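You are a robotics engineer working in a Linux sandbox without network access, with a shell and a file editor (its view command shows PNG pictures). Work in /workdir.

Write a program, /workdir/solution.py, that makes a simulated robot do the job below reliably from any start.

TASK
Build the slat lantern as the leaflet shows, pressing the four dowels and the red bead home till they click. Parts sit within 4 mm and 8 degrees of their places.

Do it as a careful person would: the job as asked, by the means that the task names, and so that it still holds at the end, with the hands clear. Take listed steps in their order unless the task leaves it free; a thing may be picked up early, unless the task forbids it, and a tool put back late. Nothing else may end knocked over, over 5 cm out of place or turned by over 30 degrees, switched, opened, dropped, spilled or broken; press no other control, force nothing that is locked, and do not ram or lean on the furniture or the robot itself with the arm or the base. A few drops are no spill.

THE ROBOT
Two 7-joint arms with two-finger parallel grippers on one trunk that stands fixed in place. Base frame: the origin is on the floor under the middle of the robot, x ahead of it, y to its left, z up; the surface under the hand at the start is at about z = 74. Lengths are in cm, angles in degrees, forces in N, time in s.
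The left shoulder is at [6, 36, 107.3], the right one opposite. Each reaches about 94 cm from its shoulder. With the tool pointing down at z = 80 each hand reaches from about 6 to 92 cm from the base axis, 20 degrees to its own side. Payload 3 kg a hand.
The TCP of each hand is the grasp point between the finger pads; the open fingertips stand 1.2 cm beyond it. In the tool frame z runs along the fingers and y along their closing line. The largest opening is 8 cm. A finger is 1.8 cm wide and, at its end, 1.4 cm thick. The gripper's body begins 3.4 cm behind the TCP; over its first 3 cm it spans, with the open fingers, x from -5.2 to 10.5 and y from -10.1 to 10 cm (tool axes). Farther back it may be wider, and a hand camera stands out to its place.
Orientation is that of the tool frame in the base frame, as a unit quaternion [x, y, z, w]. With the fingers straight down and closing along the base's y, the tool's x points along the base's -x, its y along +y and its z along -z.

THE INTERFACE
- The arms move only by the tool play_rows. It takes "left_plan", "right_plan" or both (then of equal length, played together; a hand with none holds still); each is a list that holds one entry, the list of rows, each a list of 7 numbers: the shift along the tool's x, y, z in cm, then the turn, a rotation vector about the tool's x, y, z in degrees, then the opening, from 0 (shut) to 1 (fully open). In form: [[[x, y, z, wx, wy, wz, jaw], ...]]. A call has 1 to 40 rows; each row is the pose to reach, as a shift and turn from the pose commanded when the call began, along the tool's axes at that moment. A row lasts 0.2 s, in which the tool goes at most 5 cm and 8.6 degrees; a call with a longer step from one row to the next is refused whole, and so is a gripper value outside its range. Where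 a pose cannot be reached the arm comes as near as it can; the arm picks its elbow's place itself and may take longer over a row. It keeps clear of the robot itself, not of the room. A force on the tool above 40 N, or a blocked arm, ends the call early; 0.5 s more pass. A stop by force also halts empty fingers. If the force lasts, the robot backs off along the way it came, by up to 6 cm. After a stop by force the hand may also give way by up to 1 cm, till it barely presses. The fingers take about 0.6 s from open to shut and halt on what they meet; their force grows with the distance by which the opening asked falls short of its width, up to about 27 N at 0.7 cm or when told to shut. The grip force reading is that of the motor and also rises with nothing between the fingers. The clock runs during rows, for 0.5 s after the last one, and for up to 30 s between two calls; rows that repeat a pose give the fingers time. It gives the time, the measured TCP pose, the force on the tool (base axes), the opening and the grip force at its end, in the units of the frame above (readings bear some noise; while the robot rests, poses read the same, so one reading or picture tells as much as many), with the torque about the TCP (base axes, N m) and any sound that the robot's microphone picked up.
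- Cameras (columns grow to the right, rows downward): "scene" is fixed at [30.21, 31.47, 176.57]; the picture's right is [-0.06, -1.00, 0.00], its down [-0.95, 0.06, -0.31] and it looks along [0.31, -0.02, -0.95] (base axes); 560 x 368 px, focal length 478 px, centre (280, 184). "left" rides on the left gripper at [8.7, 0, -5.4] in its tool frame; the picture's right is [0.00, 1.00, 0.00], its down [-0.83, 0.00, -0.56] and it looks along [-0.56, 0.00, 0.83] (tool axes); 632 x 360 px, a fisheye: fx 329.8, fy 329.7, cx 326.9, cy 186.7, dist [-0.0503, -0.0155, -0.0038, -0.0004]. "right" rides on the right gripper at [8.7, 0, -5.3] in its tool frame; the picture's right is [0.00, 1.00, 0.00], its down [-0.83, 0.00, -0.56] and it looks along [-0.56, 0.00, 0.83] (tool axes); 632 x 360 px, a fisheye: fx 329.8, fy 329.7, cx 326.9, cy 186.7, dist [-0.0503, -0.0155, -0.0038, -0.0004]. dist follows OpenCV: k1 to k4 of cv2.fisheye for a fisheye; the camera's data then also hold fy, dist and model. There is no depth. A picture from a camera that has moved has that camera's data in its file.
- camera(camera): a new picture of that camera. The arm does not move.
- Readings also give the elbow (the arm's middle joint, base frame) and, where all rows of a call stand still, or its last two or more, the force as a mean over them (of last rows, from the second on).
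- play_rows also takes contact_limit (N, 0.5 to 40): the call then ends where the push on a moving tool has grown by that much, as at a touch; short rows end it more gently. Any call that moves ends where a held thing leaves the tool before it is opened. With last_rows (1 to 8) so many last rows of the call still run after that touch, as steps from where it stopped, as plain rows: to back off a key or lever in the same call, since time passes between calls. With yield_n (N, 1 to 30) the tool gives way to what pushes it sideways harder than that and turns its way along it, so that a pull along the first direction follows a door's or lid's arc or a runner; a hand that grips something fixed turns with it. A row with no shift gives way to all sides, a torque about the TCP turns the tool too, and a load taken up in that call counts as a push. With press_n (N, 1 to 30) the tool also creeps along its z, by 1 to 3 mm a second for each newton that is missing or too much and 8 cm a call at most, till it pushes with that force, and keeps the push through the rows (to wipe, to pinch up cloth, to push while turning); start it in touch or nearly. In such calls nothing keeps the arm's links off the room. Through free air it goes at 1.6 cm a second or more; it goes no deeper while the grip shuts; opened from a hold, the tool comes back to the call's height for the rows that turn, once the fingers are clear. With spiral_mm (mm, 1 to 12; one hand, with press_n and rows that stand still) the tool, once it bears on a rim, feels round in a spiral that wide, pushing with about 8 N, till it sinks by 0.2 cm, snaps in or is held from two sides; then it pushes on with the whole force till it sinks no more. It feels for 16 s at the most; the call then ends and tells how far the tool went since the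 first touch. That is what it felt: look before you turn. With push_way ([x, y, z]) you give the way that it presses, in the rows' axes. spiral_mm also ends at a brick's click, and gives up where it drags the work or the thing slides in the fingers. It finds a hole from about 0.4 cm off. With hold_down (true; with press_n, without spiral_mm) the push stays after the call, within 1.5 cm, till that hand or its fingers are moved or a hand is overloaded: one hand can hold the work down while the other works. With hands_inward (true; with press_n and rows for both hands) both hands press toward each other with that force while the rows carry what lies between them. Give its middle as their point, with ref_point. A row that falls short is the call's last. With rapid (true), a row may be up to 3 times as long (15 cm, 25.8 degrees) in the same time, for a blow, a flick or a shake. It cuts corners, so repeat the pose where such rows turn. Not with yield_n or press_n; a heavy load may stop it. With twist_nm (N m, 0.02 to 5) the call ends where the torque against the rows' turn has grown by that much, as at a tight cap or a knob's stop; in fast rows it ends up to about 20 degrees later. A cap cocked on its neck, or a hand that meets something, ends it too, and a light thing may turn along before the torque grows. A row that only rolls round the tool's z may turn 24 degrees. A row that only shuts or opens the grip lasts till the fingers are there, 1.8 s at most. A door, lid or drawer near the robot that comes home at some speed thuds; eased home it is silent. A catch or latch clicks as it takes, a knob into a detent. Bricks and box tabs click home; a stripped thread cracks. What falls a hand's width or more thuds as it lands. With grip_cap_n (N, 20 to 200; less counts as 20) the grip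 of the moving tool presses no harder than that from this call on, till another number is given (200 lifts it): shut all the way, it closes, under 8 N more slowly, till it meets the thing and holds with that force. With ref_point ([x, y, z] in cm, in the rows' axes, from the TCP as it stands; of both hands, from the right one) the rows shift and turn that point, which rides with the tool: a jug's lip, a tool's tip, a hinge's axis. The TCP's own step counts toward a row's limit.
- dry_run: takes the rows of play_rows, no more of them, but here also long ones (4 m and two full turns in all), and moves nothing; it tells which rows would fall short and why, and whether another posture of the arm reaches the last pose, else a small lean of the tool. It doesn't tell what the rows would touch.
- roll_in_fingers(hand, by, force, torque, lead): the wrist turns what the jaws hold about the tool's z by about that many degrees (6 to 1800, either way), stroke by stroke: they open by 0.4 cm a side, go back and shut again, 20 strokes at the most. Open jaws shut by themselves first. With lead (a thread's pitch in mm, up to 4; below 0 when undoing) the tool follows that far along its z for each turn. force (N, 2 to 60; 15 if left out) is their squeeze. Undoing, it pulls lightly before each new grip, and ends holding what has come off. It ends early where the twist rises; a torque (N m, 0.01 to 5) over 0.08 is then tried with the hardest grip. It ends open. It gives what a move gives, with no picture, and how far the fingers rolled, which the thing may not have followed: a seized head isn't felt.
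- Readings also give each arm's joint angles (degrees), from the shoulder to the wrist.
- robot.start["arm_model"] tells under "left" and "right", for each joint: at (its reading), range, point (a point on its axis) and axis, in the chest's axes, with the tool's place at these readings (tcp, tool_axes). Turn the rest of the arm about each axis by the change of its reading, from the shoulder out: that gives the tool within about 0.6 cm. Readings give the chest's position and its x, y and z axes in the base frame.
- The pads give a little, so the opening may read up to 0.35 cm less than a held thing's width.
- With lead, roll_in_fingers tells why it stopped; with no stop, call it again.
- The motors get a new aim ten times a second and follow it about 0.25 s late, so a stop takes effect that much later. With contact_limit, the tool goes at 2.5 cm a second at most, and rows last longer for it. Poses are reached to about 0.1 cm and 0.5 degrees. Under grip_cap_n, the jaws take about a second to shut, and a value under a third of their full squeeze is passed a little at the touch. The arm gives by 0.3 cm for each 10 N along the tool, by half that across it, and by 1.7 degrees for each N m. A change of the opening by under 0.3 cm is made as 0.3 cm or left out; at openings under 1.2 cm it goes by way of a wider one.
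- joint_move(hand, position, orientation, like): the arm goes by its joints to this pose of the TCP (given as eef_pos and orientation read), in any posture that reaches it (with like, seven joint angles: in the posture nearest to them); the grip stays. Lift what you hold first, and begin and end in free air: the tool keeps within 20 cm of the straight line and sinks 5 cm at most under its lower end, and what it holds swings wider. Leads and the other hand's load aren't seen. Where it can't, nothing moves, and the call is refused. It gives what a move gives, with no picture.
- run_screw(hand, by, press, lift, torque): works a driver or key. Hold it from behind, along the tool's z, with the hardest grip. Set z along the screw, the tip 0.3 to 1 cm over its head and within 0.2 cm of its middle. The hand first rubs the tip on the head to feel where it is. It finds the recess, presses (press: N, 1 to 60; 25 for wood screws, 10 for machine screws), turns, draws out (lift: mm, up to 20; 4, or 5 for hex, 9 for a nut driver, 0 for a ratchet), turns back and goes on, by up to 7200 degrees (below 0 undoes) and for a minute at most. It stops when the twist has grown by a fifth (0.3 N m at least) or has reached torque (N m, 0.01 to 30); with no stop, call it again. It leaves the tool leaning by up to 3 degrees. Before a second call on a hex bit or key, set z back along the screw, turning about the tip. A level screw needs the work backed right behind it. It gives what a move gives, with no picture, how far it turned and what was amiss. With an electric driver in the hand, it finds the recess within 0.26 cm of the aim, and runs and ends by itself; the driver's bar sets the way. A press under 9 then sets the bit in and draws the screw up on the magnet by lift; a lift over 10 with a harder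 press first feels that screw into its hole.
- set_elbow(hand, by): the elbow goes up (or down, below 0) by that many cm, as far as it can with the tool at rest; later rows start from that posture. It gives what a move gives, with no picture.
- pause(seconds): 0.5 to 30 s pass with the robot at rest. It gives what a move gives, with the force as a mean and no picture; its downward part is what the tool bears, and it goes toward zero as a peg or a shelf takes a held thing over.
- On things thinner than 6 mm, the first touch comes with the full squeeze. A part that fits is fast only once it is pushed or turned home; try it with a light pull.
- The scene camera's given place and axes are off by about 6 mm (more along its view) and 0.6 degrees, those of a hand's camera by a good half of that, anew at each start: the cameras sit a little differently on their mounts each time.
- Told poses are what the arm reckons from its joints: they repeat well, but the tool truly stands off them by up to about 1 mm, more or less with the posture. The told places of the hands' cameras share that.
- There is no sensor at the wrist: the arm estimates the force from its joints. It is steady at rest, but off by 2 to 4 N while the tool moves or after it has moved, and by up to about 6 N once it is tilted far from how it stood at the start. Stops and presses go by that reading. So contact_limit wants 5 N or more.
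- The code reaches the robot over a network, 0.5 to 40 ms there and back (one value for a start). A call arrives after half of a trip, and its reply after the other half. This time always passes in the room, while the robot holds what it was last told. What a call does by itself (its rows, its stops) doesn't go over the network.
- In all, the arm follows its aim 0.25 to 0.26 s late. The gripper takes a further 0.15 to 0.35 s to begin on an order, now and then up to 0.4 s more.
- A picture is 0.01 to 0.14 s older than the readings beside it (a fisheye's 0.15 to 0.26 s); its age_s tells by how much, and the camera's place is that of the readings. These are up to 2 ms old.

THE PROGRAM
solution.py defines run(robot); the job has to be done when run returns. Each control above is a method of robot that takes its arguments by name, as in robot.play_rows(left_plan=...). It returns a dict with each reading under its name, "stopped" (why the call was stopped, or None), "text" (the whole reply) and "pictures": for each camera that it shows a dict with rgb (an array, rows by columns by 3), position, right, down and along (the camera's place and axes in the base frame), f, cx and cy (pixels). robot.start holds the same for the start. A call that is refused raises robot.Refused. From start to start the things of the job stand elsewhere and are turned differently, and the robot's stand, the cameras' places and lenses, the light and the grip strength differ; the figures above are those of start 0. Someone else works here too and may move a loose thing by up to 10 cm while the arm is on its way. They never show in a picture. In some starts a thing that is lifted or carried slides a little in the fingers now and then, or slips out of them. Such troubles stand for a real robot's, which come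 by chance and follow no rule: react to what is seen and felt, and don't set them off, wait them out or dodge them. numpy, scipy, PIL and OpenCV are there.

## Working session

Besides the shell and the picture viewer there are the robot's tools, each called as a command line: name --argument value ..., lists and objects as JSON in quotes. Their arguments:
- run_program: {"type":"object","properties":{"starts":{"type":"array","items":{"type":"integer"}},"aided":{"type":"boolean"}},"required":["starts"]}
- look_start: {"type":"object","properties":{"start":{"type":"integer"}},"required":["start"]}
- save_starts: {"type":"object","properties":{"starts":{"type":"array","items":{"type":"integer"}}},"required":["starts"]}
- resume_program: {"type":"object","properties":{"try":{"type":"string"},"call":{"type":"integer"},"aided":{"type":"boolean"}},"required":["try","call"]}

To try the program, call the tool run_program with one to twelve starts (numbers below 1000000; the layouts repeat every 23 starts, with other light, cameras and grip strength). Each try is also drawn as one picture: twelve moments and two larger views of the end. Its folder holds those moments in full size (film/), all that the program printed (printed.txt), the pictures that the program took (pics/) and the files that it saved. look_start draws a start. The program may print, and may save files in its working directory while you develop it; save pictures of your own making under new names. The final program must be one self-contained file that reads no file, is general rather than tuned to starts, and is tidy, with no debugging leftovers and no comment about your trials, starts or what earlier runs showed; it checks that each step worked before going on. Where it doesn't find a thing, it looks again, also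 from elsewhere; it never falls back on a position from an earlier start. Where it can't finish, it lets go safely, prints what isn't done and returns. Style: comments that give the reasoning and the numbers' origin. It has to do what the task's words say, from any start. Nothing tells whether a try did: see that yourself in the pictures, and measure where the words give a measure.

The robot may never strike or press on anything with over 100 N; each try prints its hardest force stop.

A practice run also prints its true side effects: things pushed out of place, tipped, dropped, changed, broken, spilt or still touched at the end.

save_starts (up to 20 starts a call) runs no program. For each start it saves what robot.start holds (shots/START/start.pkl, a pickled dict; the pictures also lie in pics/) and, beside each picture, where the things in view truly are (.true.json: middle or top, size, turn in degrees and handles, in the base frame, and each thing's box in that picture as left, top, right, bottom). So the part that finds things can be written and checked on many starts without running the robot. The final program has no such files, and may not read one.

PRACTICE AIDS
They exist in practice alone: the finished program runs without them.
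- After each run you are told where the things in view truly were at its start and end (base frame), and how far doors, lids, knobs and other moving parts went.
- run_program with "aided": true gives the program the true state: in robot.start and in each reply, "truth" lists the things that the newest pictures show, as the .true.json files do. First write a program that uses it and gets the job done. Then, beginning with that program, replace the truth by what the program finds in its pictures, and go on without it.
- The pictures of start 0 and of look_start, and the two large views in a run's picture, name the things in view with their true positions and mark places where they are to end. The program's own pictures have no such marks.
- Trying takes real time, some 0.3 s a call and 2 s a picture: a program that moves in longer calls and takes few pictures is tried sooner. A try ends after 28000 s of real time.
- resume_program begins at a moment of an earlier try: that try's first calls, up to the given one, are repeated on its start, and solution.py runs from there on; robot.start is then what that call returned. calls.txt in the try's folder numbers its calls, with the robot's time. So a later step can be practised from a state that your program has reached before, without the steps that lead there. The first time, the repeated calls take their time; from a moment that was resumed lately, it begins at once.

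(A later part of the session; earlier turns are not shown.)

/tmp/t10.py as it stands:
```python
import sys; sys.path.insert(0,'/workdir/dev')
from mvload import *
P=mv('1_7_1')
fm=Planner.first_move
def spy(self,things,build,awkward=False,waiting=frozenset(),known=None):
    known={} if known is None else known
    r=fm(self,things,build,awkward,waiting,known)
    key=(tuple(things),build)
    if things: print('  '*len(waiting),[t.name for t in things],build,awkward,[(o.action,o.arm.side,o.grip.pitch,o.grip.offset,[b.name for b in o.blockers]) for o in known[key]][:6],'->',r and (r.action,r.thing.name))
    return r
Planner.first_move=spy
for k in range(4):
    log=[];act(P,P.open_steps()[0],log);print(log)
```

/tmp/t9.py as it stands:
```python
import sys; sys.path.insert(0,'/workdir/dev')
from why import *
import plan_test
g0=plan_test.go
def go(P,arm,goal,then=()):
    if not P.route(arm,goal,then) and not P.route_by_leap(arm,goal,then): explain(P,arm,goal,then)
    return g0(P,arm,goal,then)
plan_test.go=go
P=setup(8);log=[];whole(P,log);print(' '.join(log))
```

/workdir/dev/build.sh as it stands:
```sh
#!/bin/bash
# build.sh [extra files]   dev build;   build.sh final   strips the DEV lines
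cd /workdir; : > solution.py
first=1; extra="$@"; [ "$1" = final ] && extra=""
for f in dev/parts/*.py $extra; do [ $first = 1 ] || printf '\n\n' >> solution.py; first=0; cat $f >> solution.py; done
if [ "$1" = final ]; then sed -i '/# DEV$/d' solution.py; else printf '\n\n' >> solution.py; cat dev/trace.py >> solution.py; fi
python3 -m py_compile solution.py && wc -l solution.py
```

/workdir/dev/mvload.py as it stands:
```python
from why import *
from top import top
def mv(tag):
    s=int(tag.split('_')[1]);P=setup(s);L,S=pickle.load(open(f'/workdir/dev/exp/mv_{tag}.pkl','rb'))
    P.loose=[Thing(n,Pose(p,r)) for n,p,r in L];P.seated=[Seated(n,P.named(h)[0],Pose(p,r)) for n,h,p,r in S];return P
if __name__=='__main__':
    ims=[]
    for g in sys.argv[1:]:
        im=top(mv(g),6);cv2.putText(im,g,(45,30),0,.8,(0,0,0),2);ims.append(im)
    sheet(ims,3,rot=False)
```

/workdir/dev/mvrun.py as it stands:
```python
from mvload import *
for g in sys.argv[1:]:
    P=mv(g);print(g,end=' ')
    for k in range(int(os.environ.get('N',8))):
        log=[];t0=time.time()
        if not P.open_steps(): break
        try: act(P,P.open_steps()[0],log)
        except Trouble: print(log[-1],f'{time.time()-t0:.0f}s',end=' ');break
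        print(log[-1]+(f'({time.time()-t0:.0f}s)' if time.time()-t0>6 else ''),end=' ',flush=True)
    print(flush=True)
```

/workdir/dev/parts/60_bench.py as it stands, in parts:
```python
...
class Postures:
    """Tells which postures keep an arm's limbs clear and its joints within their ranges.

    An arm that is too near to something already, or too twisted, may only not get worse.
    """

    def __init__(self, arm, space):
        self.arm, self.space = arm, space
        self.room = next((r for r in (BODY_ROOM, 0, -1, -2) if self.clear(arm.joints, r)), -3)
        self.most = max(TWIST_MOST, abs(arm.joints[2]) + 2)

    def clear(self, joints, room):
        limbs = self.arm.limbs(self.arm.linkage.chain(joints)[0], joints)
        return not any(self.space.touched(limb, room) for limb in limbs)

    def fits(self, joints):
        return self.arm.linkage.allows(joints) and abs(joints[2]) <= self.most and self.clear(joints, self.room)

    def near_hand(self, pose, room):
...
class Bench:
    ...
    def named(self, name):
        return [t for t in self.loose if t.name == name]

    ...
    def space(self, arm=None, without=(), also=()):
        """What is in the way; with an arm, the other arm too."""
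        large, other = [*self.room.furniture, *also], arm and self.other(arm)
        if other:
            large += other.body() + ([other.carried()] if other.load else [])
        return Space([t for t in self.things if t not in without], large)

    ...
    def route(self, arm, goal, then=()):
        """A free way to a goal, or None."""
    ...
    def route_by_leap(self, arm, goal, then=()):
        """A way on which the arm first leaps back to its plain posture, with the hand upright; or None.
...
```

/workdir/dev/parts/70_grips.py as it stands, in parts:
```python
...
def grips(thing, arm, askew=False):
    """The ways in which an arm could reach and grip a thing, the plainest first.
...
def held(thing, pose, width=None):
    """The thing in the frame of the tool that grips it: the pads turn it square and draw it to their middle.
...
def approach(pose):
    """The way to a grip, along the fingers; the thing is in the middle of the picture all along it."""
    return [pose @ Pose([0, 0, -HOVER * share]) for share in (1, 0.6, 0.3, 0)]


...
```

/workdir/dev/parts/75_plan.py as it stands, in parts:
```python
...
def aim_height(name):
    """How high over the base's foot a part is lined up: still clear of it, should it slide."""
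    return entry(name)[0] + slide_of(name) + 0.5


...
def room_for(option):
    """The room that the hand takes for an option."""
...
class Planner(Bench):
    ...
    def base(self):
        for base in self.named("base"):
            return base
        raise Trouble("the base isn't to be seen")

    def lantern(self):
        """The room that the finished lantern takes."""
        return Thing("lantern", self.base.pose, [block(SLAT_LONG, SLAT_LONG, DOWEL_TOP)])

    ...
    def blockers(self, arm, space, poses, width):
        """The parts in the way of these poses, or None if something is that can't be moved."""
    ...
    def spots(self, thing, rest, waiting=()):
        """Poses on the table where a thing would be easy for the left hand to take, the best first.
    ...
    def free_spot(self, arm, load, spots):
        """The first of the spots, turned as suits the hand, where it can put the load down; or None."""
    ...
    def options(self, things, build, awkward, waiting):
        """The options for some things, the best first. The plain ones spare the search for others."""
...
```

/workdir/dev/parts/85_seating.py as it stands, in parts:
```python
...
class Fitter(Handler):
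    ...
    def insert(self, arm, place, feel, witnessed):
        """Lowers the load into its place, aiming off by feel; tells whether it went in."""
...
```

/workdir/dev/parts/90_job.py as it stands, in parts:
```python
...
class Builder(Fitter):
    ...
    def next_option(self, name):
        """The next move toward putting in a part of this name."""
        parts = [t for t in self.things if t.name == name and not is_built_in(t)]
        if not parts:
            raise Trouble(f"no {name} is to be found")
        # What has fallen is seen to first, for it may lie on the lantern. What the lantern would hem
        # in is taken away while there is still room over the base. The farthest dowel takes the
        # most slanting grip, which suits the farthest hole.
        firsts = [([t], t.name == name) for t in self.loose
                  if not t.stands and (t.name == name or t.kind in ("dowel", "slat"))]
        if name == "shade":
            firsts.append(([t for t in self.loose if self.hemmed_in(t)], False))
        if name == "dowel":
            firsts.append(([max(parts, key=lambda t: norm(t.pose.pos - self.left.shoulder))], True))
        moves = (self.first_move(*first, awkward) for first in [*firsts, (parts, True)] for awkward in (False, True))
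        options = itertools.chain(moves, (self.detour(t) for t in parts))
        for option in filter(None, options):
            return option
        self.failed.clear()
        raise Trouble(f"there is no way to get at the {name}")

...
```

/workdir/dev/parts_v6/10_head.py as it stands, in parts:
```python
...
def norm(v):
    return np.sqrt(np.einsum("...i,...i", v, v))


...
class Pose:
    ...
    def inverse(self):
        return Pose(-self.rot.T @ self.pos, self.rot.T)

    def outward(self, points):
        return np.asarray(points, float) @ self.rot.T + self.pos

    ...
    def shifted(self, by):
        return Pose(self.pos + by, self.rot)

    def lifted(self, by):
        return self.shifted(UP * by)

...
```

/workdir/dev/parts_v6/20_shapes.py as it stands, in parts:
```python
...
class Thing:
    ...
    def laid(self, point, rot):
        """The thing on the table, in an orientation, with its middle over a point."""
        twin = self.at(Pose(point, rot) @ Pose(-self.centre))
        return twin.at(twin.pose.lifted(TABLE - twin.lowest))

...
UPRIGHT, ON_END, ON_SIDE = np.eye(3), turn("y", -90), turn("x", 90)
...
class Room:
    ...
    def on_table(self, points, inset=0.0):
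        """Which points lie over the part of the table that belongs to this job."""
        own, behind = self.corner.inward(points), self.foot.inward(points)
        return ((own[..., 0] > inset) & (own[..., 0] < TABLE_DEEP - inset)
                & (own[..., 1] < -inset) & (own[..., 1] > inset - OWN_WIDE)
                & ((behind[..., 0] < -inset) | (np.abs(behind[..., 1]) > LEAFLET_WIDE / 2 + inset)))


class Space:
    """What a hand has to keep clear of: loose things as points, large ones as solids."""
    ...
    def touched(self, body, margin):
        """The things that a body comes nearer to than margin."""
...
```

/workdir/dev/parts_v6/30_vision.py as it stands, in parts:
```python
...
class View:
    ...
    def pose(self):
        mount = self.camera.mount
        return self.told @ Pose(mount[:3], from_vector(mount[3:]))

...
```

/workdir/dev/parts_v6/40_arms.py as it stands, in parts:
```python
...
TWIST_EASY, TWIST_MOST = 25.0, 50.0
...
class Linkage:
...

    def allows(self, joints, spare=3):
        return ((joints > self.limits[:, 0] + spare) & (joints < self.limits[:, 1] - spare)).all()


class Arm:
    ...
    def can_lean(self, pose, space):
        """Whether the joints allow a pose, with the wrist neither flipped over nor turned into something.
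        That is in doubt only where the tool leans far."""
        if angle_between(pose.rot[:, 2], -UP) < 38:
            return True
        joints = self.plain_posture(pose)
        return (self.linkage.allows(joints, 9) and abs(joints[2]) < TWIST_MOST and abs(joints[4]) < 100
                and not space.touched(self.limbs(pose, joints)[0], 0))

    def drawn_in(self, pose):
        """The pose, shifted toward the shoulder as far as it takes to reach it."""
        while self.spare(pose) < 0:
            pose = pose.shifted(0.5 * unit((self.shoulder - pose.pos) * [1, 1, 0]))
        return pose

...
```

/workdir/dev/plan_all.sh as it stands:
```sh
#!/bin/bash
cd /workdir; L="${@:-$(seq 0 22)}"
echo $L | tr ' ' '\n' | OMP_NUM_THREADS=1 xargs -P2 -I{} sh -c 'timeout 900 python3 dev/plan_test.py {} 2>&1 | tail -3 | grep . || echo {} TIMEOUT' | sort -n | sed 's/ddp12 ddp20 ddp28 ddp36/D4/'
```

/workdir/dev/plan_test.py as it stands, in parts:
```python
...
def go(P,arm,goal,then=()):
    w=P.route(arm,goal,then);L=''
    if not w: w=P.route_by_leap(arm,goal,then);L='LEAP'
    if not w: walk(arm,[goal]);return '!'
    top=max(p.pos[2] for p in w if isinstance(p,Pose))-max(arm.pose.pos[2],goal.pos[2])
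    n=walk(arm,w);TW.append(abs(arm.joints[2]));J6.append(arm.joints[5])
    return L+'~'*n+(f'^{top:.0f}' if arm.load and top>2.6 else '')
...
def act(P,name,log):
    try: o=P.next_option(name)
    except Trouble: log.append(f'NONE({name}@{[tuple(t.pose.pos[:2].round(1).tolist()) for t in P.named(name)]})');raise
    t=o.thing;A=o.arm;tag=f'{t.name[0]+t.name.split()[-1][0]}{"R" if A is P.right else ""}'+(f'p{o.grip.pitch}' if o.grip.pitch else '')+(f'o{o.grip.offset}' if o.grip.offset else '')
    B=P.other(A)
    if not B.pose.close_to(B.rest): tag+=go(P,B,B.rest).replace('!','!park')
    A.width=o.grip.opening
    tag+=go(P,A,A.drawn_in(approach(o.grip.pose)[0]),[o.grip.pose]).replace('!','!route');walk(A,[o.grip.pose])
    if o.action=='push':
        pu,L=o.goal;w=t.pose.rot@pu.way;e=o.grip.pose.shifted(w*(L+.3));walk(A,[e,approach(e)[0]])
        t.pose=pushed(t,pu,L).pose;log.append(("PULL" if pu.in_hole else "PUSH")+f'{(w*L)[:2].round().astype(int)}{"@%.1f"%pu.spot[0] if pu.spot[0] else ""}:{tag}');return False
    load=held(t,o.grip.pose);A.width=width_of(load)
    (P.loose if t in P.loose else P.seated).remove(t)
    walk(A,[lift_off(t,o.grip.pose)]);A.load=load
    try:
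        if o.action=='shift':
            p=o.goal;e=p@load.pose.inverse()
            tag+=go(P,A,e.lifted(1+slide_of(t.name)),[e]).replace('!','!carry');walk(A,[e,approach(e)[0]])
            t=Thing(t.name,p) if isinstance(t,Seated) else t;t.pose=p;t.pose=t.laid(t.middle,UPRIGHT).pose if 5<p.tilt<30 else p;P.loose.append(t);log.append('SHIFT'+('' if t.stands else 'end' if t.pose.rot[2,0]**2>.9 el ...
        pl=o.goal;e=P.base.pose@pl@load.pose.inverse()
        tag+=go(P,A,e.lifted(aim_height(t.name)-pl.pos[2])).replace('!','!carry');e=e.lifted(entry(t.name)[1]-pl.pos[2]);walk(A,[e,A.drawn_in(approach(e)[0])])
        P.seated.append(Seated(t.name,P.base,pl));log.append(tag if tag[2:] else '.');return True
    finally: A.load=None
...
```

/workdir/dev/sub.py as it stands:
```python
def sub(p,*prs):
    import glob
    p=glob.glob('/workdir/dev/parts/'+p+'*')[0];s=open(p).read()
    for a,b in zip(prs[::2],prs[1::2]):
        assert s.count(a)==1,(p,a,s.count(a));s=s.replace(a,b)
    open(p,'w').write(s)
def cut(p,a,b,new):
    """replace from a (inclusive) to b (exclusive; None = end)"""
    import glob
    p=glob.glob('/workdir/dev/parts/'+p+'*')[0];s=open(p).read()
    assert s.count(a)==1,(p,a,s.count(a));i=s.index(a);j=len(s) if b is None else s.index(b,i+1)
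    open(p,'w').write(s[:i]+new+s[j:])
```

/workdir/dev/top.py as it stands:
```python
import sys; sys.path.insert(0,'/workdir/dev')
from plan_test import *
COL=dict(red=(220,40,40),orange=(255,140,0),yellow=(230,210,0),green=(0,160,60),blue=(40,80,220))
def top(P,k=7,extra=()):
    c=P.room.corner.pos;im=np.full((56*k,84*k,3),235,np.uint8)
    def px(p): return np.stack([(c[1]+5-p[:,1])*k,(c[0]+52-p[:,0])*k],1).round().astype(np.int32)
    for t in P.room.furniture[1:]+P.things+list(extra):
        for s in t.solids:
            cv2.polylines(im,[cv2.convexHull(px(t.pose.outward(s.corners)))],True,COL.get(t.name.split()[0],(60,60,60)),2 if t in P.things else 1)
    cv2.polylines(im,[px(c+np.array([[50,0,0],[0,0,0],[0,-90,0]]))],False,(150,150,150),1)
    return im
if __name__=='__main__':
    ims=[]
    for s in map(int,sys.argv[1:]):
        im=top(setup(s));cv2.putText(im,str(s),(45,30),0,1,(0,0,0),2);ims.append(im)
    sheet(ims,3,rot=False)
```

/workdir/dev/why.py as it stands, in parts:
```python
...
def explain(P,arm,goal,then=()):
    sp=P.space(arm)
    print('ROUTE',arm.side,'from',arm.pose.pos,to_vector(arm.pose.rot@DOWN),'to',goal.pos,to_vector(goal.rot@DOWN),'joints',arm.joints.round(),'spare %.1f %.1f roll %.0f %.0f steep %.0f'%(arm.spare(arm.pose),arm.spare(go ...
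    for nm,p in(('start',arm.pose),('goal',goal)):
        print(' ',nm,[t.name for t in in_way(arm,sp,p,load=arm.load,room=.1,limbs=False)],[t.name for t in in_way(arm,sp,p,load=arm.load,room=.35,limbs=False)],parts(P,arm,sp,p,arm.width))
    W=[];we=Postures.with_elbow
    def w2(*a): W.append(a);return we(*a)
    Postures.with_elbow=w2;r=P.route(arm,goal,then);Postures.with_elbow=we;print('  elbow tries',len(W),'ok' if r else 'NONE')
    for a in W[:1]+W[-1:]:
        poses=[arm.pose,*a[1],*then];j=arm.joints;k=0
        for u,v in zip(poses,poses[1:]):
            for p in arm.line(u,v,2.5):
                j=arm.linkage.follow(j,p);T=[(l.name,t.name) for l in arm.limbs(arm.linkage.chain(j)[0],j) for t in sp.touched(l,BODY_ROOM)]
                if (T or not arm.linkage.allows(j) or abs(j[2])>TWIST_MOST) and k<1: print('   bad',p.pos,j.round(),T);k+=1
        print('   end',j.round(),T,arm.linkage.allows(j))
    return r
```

```bash
cd /workdir/dev && cat > /tmp/e1.py <<'E'
import sys; sys.path.insert(0,'/workdir/dev')
from sub import *
sub('40', '''    def allows(self, joints, spare=3):
        return ((joints > self.limits[:, 0] + spare) & (joints < self.limits[:, 1] - spare)).all()
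''', '''    def leeway(self, joints):
        """How far all joints are from the ends of their ranges."""
        return np.minimum(joints - self.limits[:, 0], self.limits[:, 1] - joints).min()
''', 'self.linkage.allows(joints, 9)', 'self.linkage.leeway(joints) > 9')
sub('60', '''    An arm that is too near to something already, or too twisted, may only not get worse.''',
'''    An arm that is too near to something or to a joint's end already, or too twisted, may only not get worse.''',
'''        self.most = max(TWIST_MOST, abs(arm.joints[2]) + 2)
''', '''        self.most = max(TWIST_MOST, abs(arm.joints[2]) + 2)
        self.leeway = min(3, arm.linkage.leeway(arm.joints) - 1)
''', '''        return self.arm.linkage.allows(joints) and abs(joints[2]) <= self.most and self.clear(joints, self.room)
''', '''        return (self.arm.linkage.leeway(joints) > self.leeway and abs(joints[2]) <= self.most
                and self.clear(joints, self.room))
''')
E
python3 /tmp/e1.py; sed -i 's/not arm.linkage.allows(j)/arm.linkage.leeway(j)<3/; s/arm.linkage.allows(j))/arm.linkage.leeway(j))/' why.py; grep -n "allows" *.py parts/*.py
python3 - <<'E'
import re
s=open('/workdir/dev/plan_test.py').read()
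s=s.replace("""    if not w: w=P.route_by_leap(arm,goal,then);L='LEAP'
""","""    if not w: w=P.route_by_leap(arm,goal,then);L='LEAP'
    if not w and len(then)>1: w=P.route(arm,goal,then[:1]);L='SHORT'
""")
s=s.replace("""    tag+=go(P,A,A.drawn_in(approach(o.grip.pose)[0]),[o.grip.pose])""","""    nxt=o.grip.pose.shifted(t.pose.rot@o.goal[0].way*o.goal[1]) if o.action=='push' else (o.goal.lifted(2) if o.action=='shift' else (P.base.pose@o.goal).lifted(aim_height(t.name)-o.goal.pos[2]))@held(t,o.grip.pose).pose.inverse()
    tag+=go(P,A,A.drawn_in(approach(o.grip.pose)[0]),[o.grip.pose,nxt])""")
open('/workdir/dev/plan_test.py','w').write(s)
E
sed -i 's/range(4)/range(2)/; s/waiting=frozenset()/waiting=()/' /tmp/t10.py
(timeout 500 python3 /tmp/t10.py & timeout 500 python3 /tmp/t9.py; wait)
```

```text
parts/40_arms.py:176:        The turn about the vertical goes the way round that the last joint allows.
parts/70_grips.py:5:# the plate (roof) and the knob (bead). The smooth shade is taken as deep as the gripper's body allows.
 ['blue slat'] False False [] -> None
   ['shade'] False True [] -> None
   ['shade'] False True [] -> None
 ['blue slat'] False True [('push', 'left', -24, 15, ['shade']), ('push', 'right', -24, 15, ['shade'])] -> None
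 ['shade'] True False [('build', 'left', 0, 0, [])] -> ('build', 'shade')
['.']
 ['dowel'] True False [('build', 'left', 36, 0, []), ('build', 'left', 36, 0, ['dowel', 'dowel'])] -> ('build', 'dowel')
['ddp36']
. SHIFT:bs^6[68 -2] . ddp36 ddp28^7 ddp20 ddp12 rs~ SHIFT:gs[59  5] PUSH[ 0 -3]:rsp8o180 rs~ . . . PUSH[ 0 -5]:ysp24o180~ ys~ . . . bsp-4 . .
```

```bash
cd /workdir/dev && cat > /tmp/t11.py <<'E'
import sys; sys.path.insert(0,'/workdir/dev')
from mvload import *
P=mv('1_7_1')
b=min(P.named('blue slat'),key=lambda t:norm(t.pose.pos[:2]-[76.9,7.3]));sh=P.named('shade')[0]
o=P.options([b],False,True,())[0];print(o.action,o.goal,o.grip.pose.pos)
for w in ((),(o,)):
    S=list(P.spots(sh,UPRIGHT,w));print(len(S),[tuple(s.pos[:2].round().tolist()) for s in S[:12]])
    for g in grips(sh,P.left)[:1]:
        print(P.free_spot(P.left,held(sh,g.pose),S))
E
timeout 500 python3 /tmp/t11.py
```

```text
push (Push(spot=array([-4.3,  0. ,  1.5]), way=array([-1,  0,  0]), longest=12, in_hole=True), np.float64(8.5)) [73.084  5.758 77.454]
40 [(62.0, -1.0), (61.0, -1.0), (64.0, -1.0), (59.0, -1.0), (65.0, 1.0), (65.0, -1.0), (67.0, 2.0), (58.0, -1.0), (67.0, 1.0), (56.0, 1.0), (67.0, -1.0), (56.0, -1.0)]
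<lib.Pose object at 0x7f6deb7dae10>
0 []
None
```

```bash
cd /workdir/dev && cat >> /tmp/t11.py <<'E'
others=[t for t in P.things if t is not sh]
A=Space(others,[]);B=Space(others,room_for(o));sp=P.space(without=[sh],also=[P.lantern()])
for x in np.arange(3,30,1.5)[::-1]:
    row=''
    for y in np.arange(-69,-8,1.5)[::-1]:
        l=sh.laid(P.room.corner.outward([x,y,0]),UPRIGHT)
        if not P.room.on_table(l.pose.outward(l.bounds),.6).all() or A.touched(l,1.2): row+='.'
        elif B.touched(l,1.2): row+='h'
        else: row+='E' if any(P.blockers(P.left,sp,approach(g.pose),g.opening)==set() for g in grips(l,P.left)[:18] if g.cost<3) else 'x'
    print(row,x+51.95)
E
timeout 500 python3 /tmp/t11.py | tail -18
```

```text
......................................... 80.45
......................................... 78.95
......................................... 77.45
......................................... 75.95
........................................x 74.45
............................hhhh......... 72.95
............................hhh.......... 71.45
............................hhh.......... 69.95
...........................hhhh.......... 68.45
..........................hhhhh.......... 66.95
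.........................hhhhhh.......... 65.45
........................hhhhhhh.......... 63.95
.......................hhhhhhhh.......... 62.45
.......................hhhhhhhh.......... 60.95
.......................hhhhhhhh.......... 59.45
........................hhhhhhh.......... 57.95
.........................hhhhhh.......... 56.45
......................................... 54.95
```

```bash
cd /workdir/dev && cat > /tmp/e1.py <<'E'
import sys; sys.path.insert(0,'/workdir/dev')
from sub import *
sub('90', '''        if name == "shade":
''', '''        if name in ("shade", "dowel"):
''')
E
python3 /tmp/e1.py; (N=24 timeout 550 python3 mvrun.py 1_7_1 & N=8 timeout 550 python3 mvrun.py 1_6_16 1_3_1 1_4_1 > /tmp/o2; wait; cat /tmp/o2)
```

```text
1_7_1 .(28s) PULL[-8 -1]@-4.3:bsp-24o30(9s) ddp36 ddp28^7 ddp20 ddp12 rsp20o2~ SHIFT:gs[62  1](7s) PUSH[ 0 -4]:rsp8o180~ rs~ . osp-4 . . . . . bsp4o-2 . . 
1_6_16 PULL[7 0]@4.3:ysp24o90(40s) SHIFT:bs~[62 26](12s) SHIFT:gs~[56 14](10s) PUSH[ 0 -7]:ysp32o180 ys~ . . . 
1_3_1 PULL[-9  1]@-4.3:bsp-24o60 . ddp36 ddp28^7 ddp20 ddp12 . . 
1_4_1 PULL[-7  0]@-4.3:osp-24(28s) SHIFT:bso1^6[62 -4] . ddp36 ddp28^7 ddp20 ddp12 . 
```

```bash
cd /workdir && rm -rf dev/parts_v7 && cp -r dev/parts dev/parts_v7 && dev/build.sh && (nohup dev/plan_all.sh > /tmp/plan_all.txt 2>&1 &) ; sleep 560; cat /tmp/plan_all.txt
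```

```text
2712 solution.py
0 63s tw35 j6>3 SHIFT:ddp4[62 26] SHIFT:ddp12[61 17] SHIFT:ddp12[64 18] SHIFT:tlRp-44o4^3[59  5] tl^4 SHIFT:os~^6[55 -1] SHIFT:os[73 44] . . . . . . SHIFT:gsp20^11[64 15] PUSH[ 0 -6]:rsp24o180~ . . os~ . PUSH[ 1 -4]:ysp16o180~ . . . bs~ . . .
1 53s tw26 j6>2 . SHIFT:os[59 22] SHIFT:bso-3^6[55  2] . ddp36 ddp28^7 ddp20 ddp12 . PUSH[ 0 -1]:gso180 SHIFT:gs~[59 11] PUSH[ 0 -6]:rsp24o180~ rs~ . . . PUSH[ 0 -3]:ysp8o180 ys~ . . . . . .
2 42s tw25 j6>1 tlp4 SHIFT:oso1[55 11] SHIFT:bso2~^6[61 -4] . ddp36 ddp28^7 ddp20 ddp12 . rs~ . oso-1 . PUSH[ 0 -4]:ysp16o180 ys~ gsp4~ gsp-20o-1 . . . .
3 36s tw33 j6>-0 . SHIFT:bso-3^6[64  2] . ddp36 ddp28^7 ddp20 ddp12 rs~ . . . PUSH[ 0 -4]:ysp16o180 ys~ PUSH[ 1 -3]@-4.5:yso150 ysp12o-2~ . . bs~ . . .
4 46s tw41 j6>-1 tlp-4 SHIFT:os^6[62 -4] SHIFT:bso1^6[62 -8] . ddp36 ddp28^7 ddp20 ddp12 . SHIFT:gso-3^5[62  7] PUSH[ 0 -4]:rsp16o180 rs~ . . . PUSH[ 0 -4]:ysp16o180 ys~ . . . . SHIFT:rrRp-44~[59 22] rr~ .
5 66s tw35 j6>1 tlp20^4 . ddp36 ddp28~^7 ddp20 ddp12 . SHIFT:gs^11[67 -4] PUSH[ 0 -6]:rsp16o180 rs~ . SHIFT:gs^11[62  5] PUSH[-6  0]@5.6:ysp16o180 oso2 . PUSH[ 0 -3]:yso180 . . . . bsp-36o-2 . .
6 44s tw32 j6>-0 SHIFT:tlRp4^4[62  5] tl~ SHIFT:bso1[62  5] SHIFT:ssRp36o2^11[61 25] . ddp36 ddp28^7 ddp20 ddp12 . SHIFT:gs[62  1] PUSH[ 0 -3]:rso180 . . osp12o-2 . PUSH[ 0 -5]:ysp16o180 ys~ . . . . . .
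7 40s tw33 j6>1 . SHIFT:bsp-4o-2^7[67 -2] . ddp36 ddp28^7 ddp20 ddp12 rsp20o2~ SHIFT:gs[62  5] PUSH[ 0 -4]:rsp8o180~ rs~ . osp-4 . . . . . . . .
8 41s tw25 j6>-0 . SHIFT:bs^6[68 -2] . ddp36 ddp28^7 ddp20 ddp12 rs~ SHIFT:gs[59  5] PUSH[ 0 -3]:rsp8o180 rs~ . . . PUSH[ 0 -5]:ysp24o180~ ys~ . . . bsp-4 . .
9 42s tw33 j6>3 . SHIFT:os^6[62 -1] SHIFT:bsp-12o-4~^4[62 -5] . ddp36 ddp28^7 ddp20 ddp12 . PUSH[ 0 -4]:rsp16o180~ rs~ . . . ys~ . SHIFT:gsp4o4.7~^11[61  5] . . . . .
10 32s tw32 j6>-10 tlp12 . ddp36 ddp28^7 ddp20 ddp12 rs~ . . oso2 . PUSH[ 0 -5]:ysp24o180~ ys~ . PULL[-3  0]@-4.3:gsp24o255 gsp-4~ bs~ bsp28o-2~ . .
11 48s tw27 j6>1 . SHIFT:os^6[65 -2] SHIFT:bso-2^6[55  2] . ddp36 ddp28^7 ddp20 ddp12 rs~ SHIFT:gs[59 11] PUSH[ 1 -3]:rsp8o180 rsp4 . . . PUSH[ 0 -5]:ysp24o180 ys~ . . . . . .
12 41s tw35 j6>2 . SHIFT:bsp4o-2^6[62 -2] ss~ ddp36 ddp28^7 ddp20 ddp12 . SHIFT:gs[61  7] PUSH[-2 -4]:rsp24o195~ rso-2~ . . . PUSH[ 1 -4]:ysp16o180 ys~ . . . . rrp4 .
13 45s tw34 j6>-3 . SHIFT:bs^4[55  7] SHIFT:os[64 28] . ddp36 ddp28 ddp20 ddp12 rs~ PUSH[ 0 -4]:rsp16o180 rs~ . . . PUSH[-1 -4]:ysp24o180~ ys~ . SHIFT:gs~~^11[62 -2] . . . . .
14 31s tw30 j6>0 . SHIFT:bsp-4[61  4] . ddp36 ddp28^7 ddp20 ddp12 . . . . . PUSH[-1 -4]:ysp16o180 ys~ . PUSH[1 0]@-4.5:gsp8o75 gs~ . . . .
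15 40s tw33 j6>3 . . ddp36 ddp28^7 ddp20 ddp12 . SHIFT:gs~[59 10] PUSH[ 0 -4]:rsp16o180 rs~ . . . PUSH[ 0 -4]:ysp16o180~ ys~ . . . . . .
16 41s tw35 j6>0 . SHIFT:bs[61  7] SHIFT:os[59  2] SHIFT:os[65 26] . ddp36 ddp28^7 ddp20 ddp12 rs~ PUSH[ 0 -3]:rsp8o180 . . . . PUSH[-1 -3]:ysp16o180 ys~ . gsp28o1~ bs~ . . .
17 36s tw28 j6>1 . . ddp36 ddp28^7 ddp20 ddp12 . SHIFT:gs~[62  5] PUSH[-1 -3]:rsp16o180 rso-1~ . oso1 . PUSH[-1 -4]:ysp16o180 ys~ . . . bso2 rrp4 .
18 65s tw27 j6>1 . SHIFT:bs^6[62 -1] . ddp36 ddp28^7 ddp20 ddp12 rs~ SHIFT:ys[59 11] SHIFT:os[59 16] SHIFT:gs[62 32] PUSH[-3 -7]:rsp32o180~ rs~ . . . PUSH[ 0 -5]:ysp24o180 ys~~ . . . . . .
19 48s tw30 j6>1 SHIFT:tlRp4^6[70  4] . SHIFT:os^6[ 55 -10] SHIFT:bso2^4[68  1] . ddp36 ddp28^7 ddp20 ddp12 . SHIFT:gs[61 29] PUSH[ 0 -3]:rso180 . . . . PUSH[-1 -4]:ysp24o180 ys~ . . . bsp-12 . .
20 51s tw27 j6>11 . SHIFT:bs[55 12] SHIFT:osp-4[70  1] . ddp28 ddp20^7 ddp12 ddp4 . SHIFT:gs[64 10] PUSH[ 0 -3]:rso180 . . . ys~ PUSH[-1 -4]:ysp24o180 ys~ . . . . . .
21 75s tw36 j6>-0 . SHIFT:bs^6[59 -8] . ddp36 ddp28^7 ddp20 ddp12 . PUSH[ 0 -3]@-4.5:rsp24o180 SHIFT:gsp12o-3~^11[62  5] PUSH[ 1 -2]:rsp8o165~ SHIFT:rso-4.7~^11[62  1] . . . . PUSH[-1 -4]:ysp16o180 ys~ . . . . SHIFT:rrRp-36^7[62  1] . .
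22 50s tw31 j6>5 tlp12 SHIFT:bs[59 27] . ddp12 ddp12^7 ddp4 . . . . SHIFT:gs[62 32] PULL[-7 -3]@4.3:osp24o120 osp-28o2 . PUSH[-2 -4]:ysp32o180~ ysp-4o-1~ . . . bs~ . .
```

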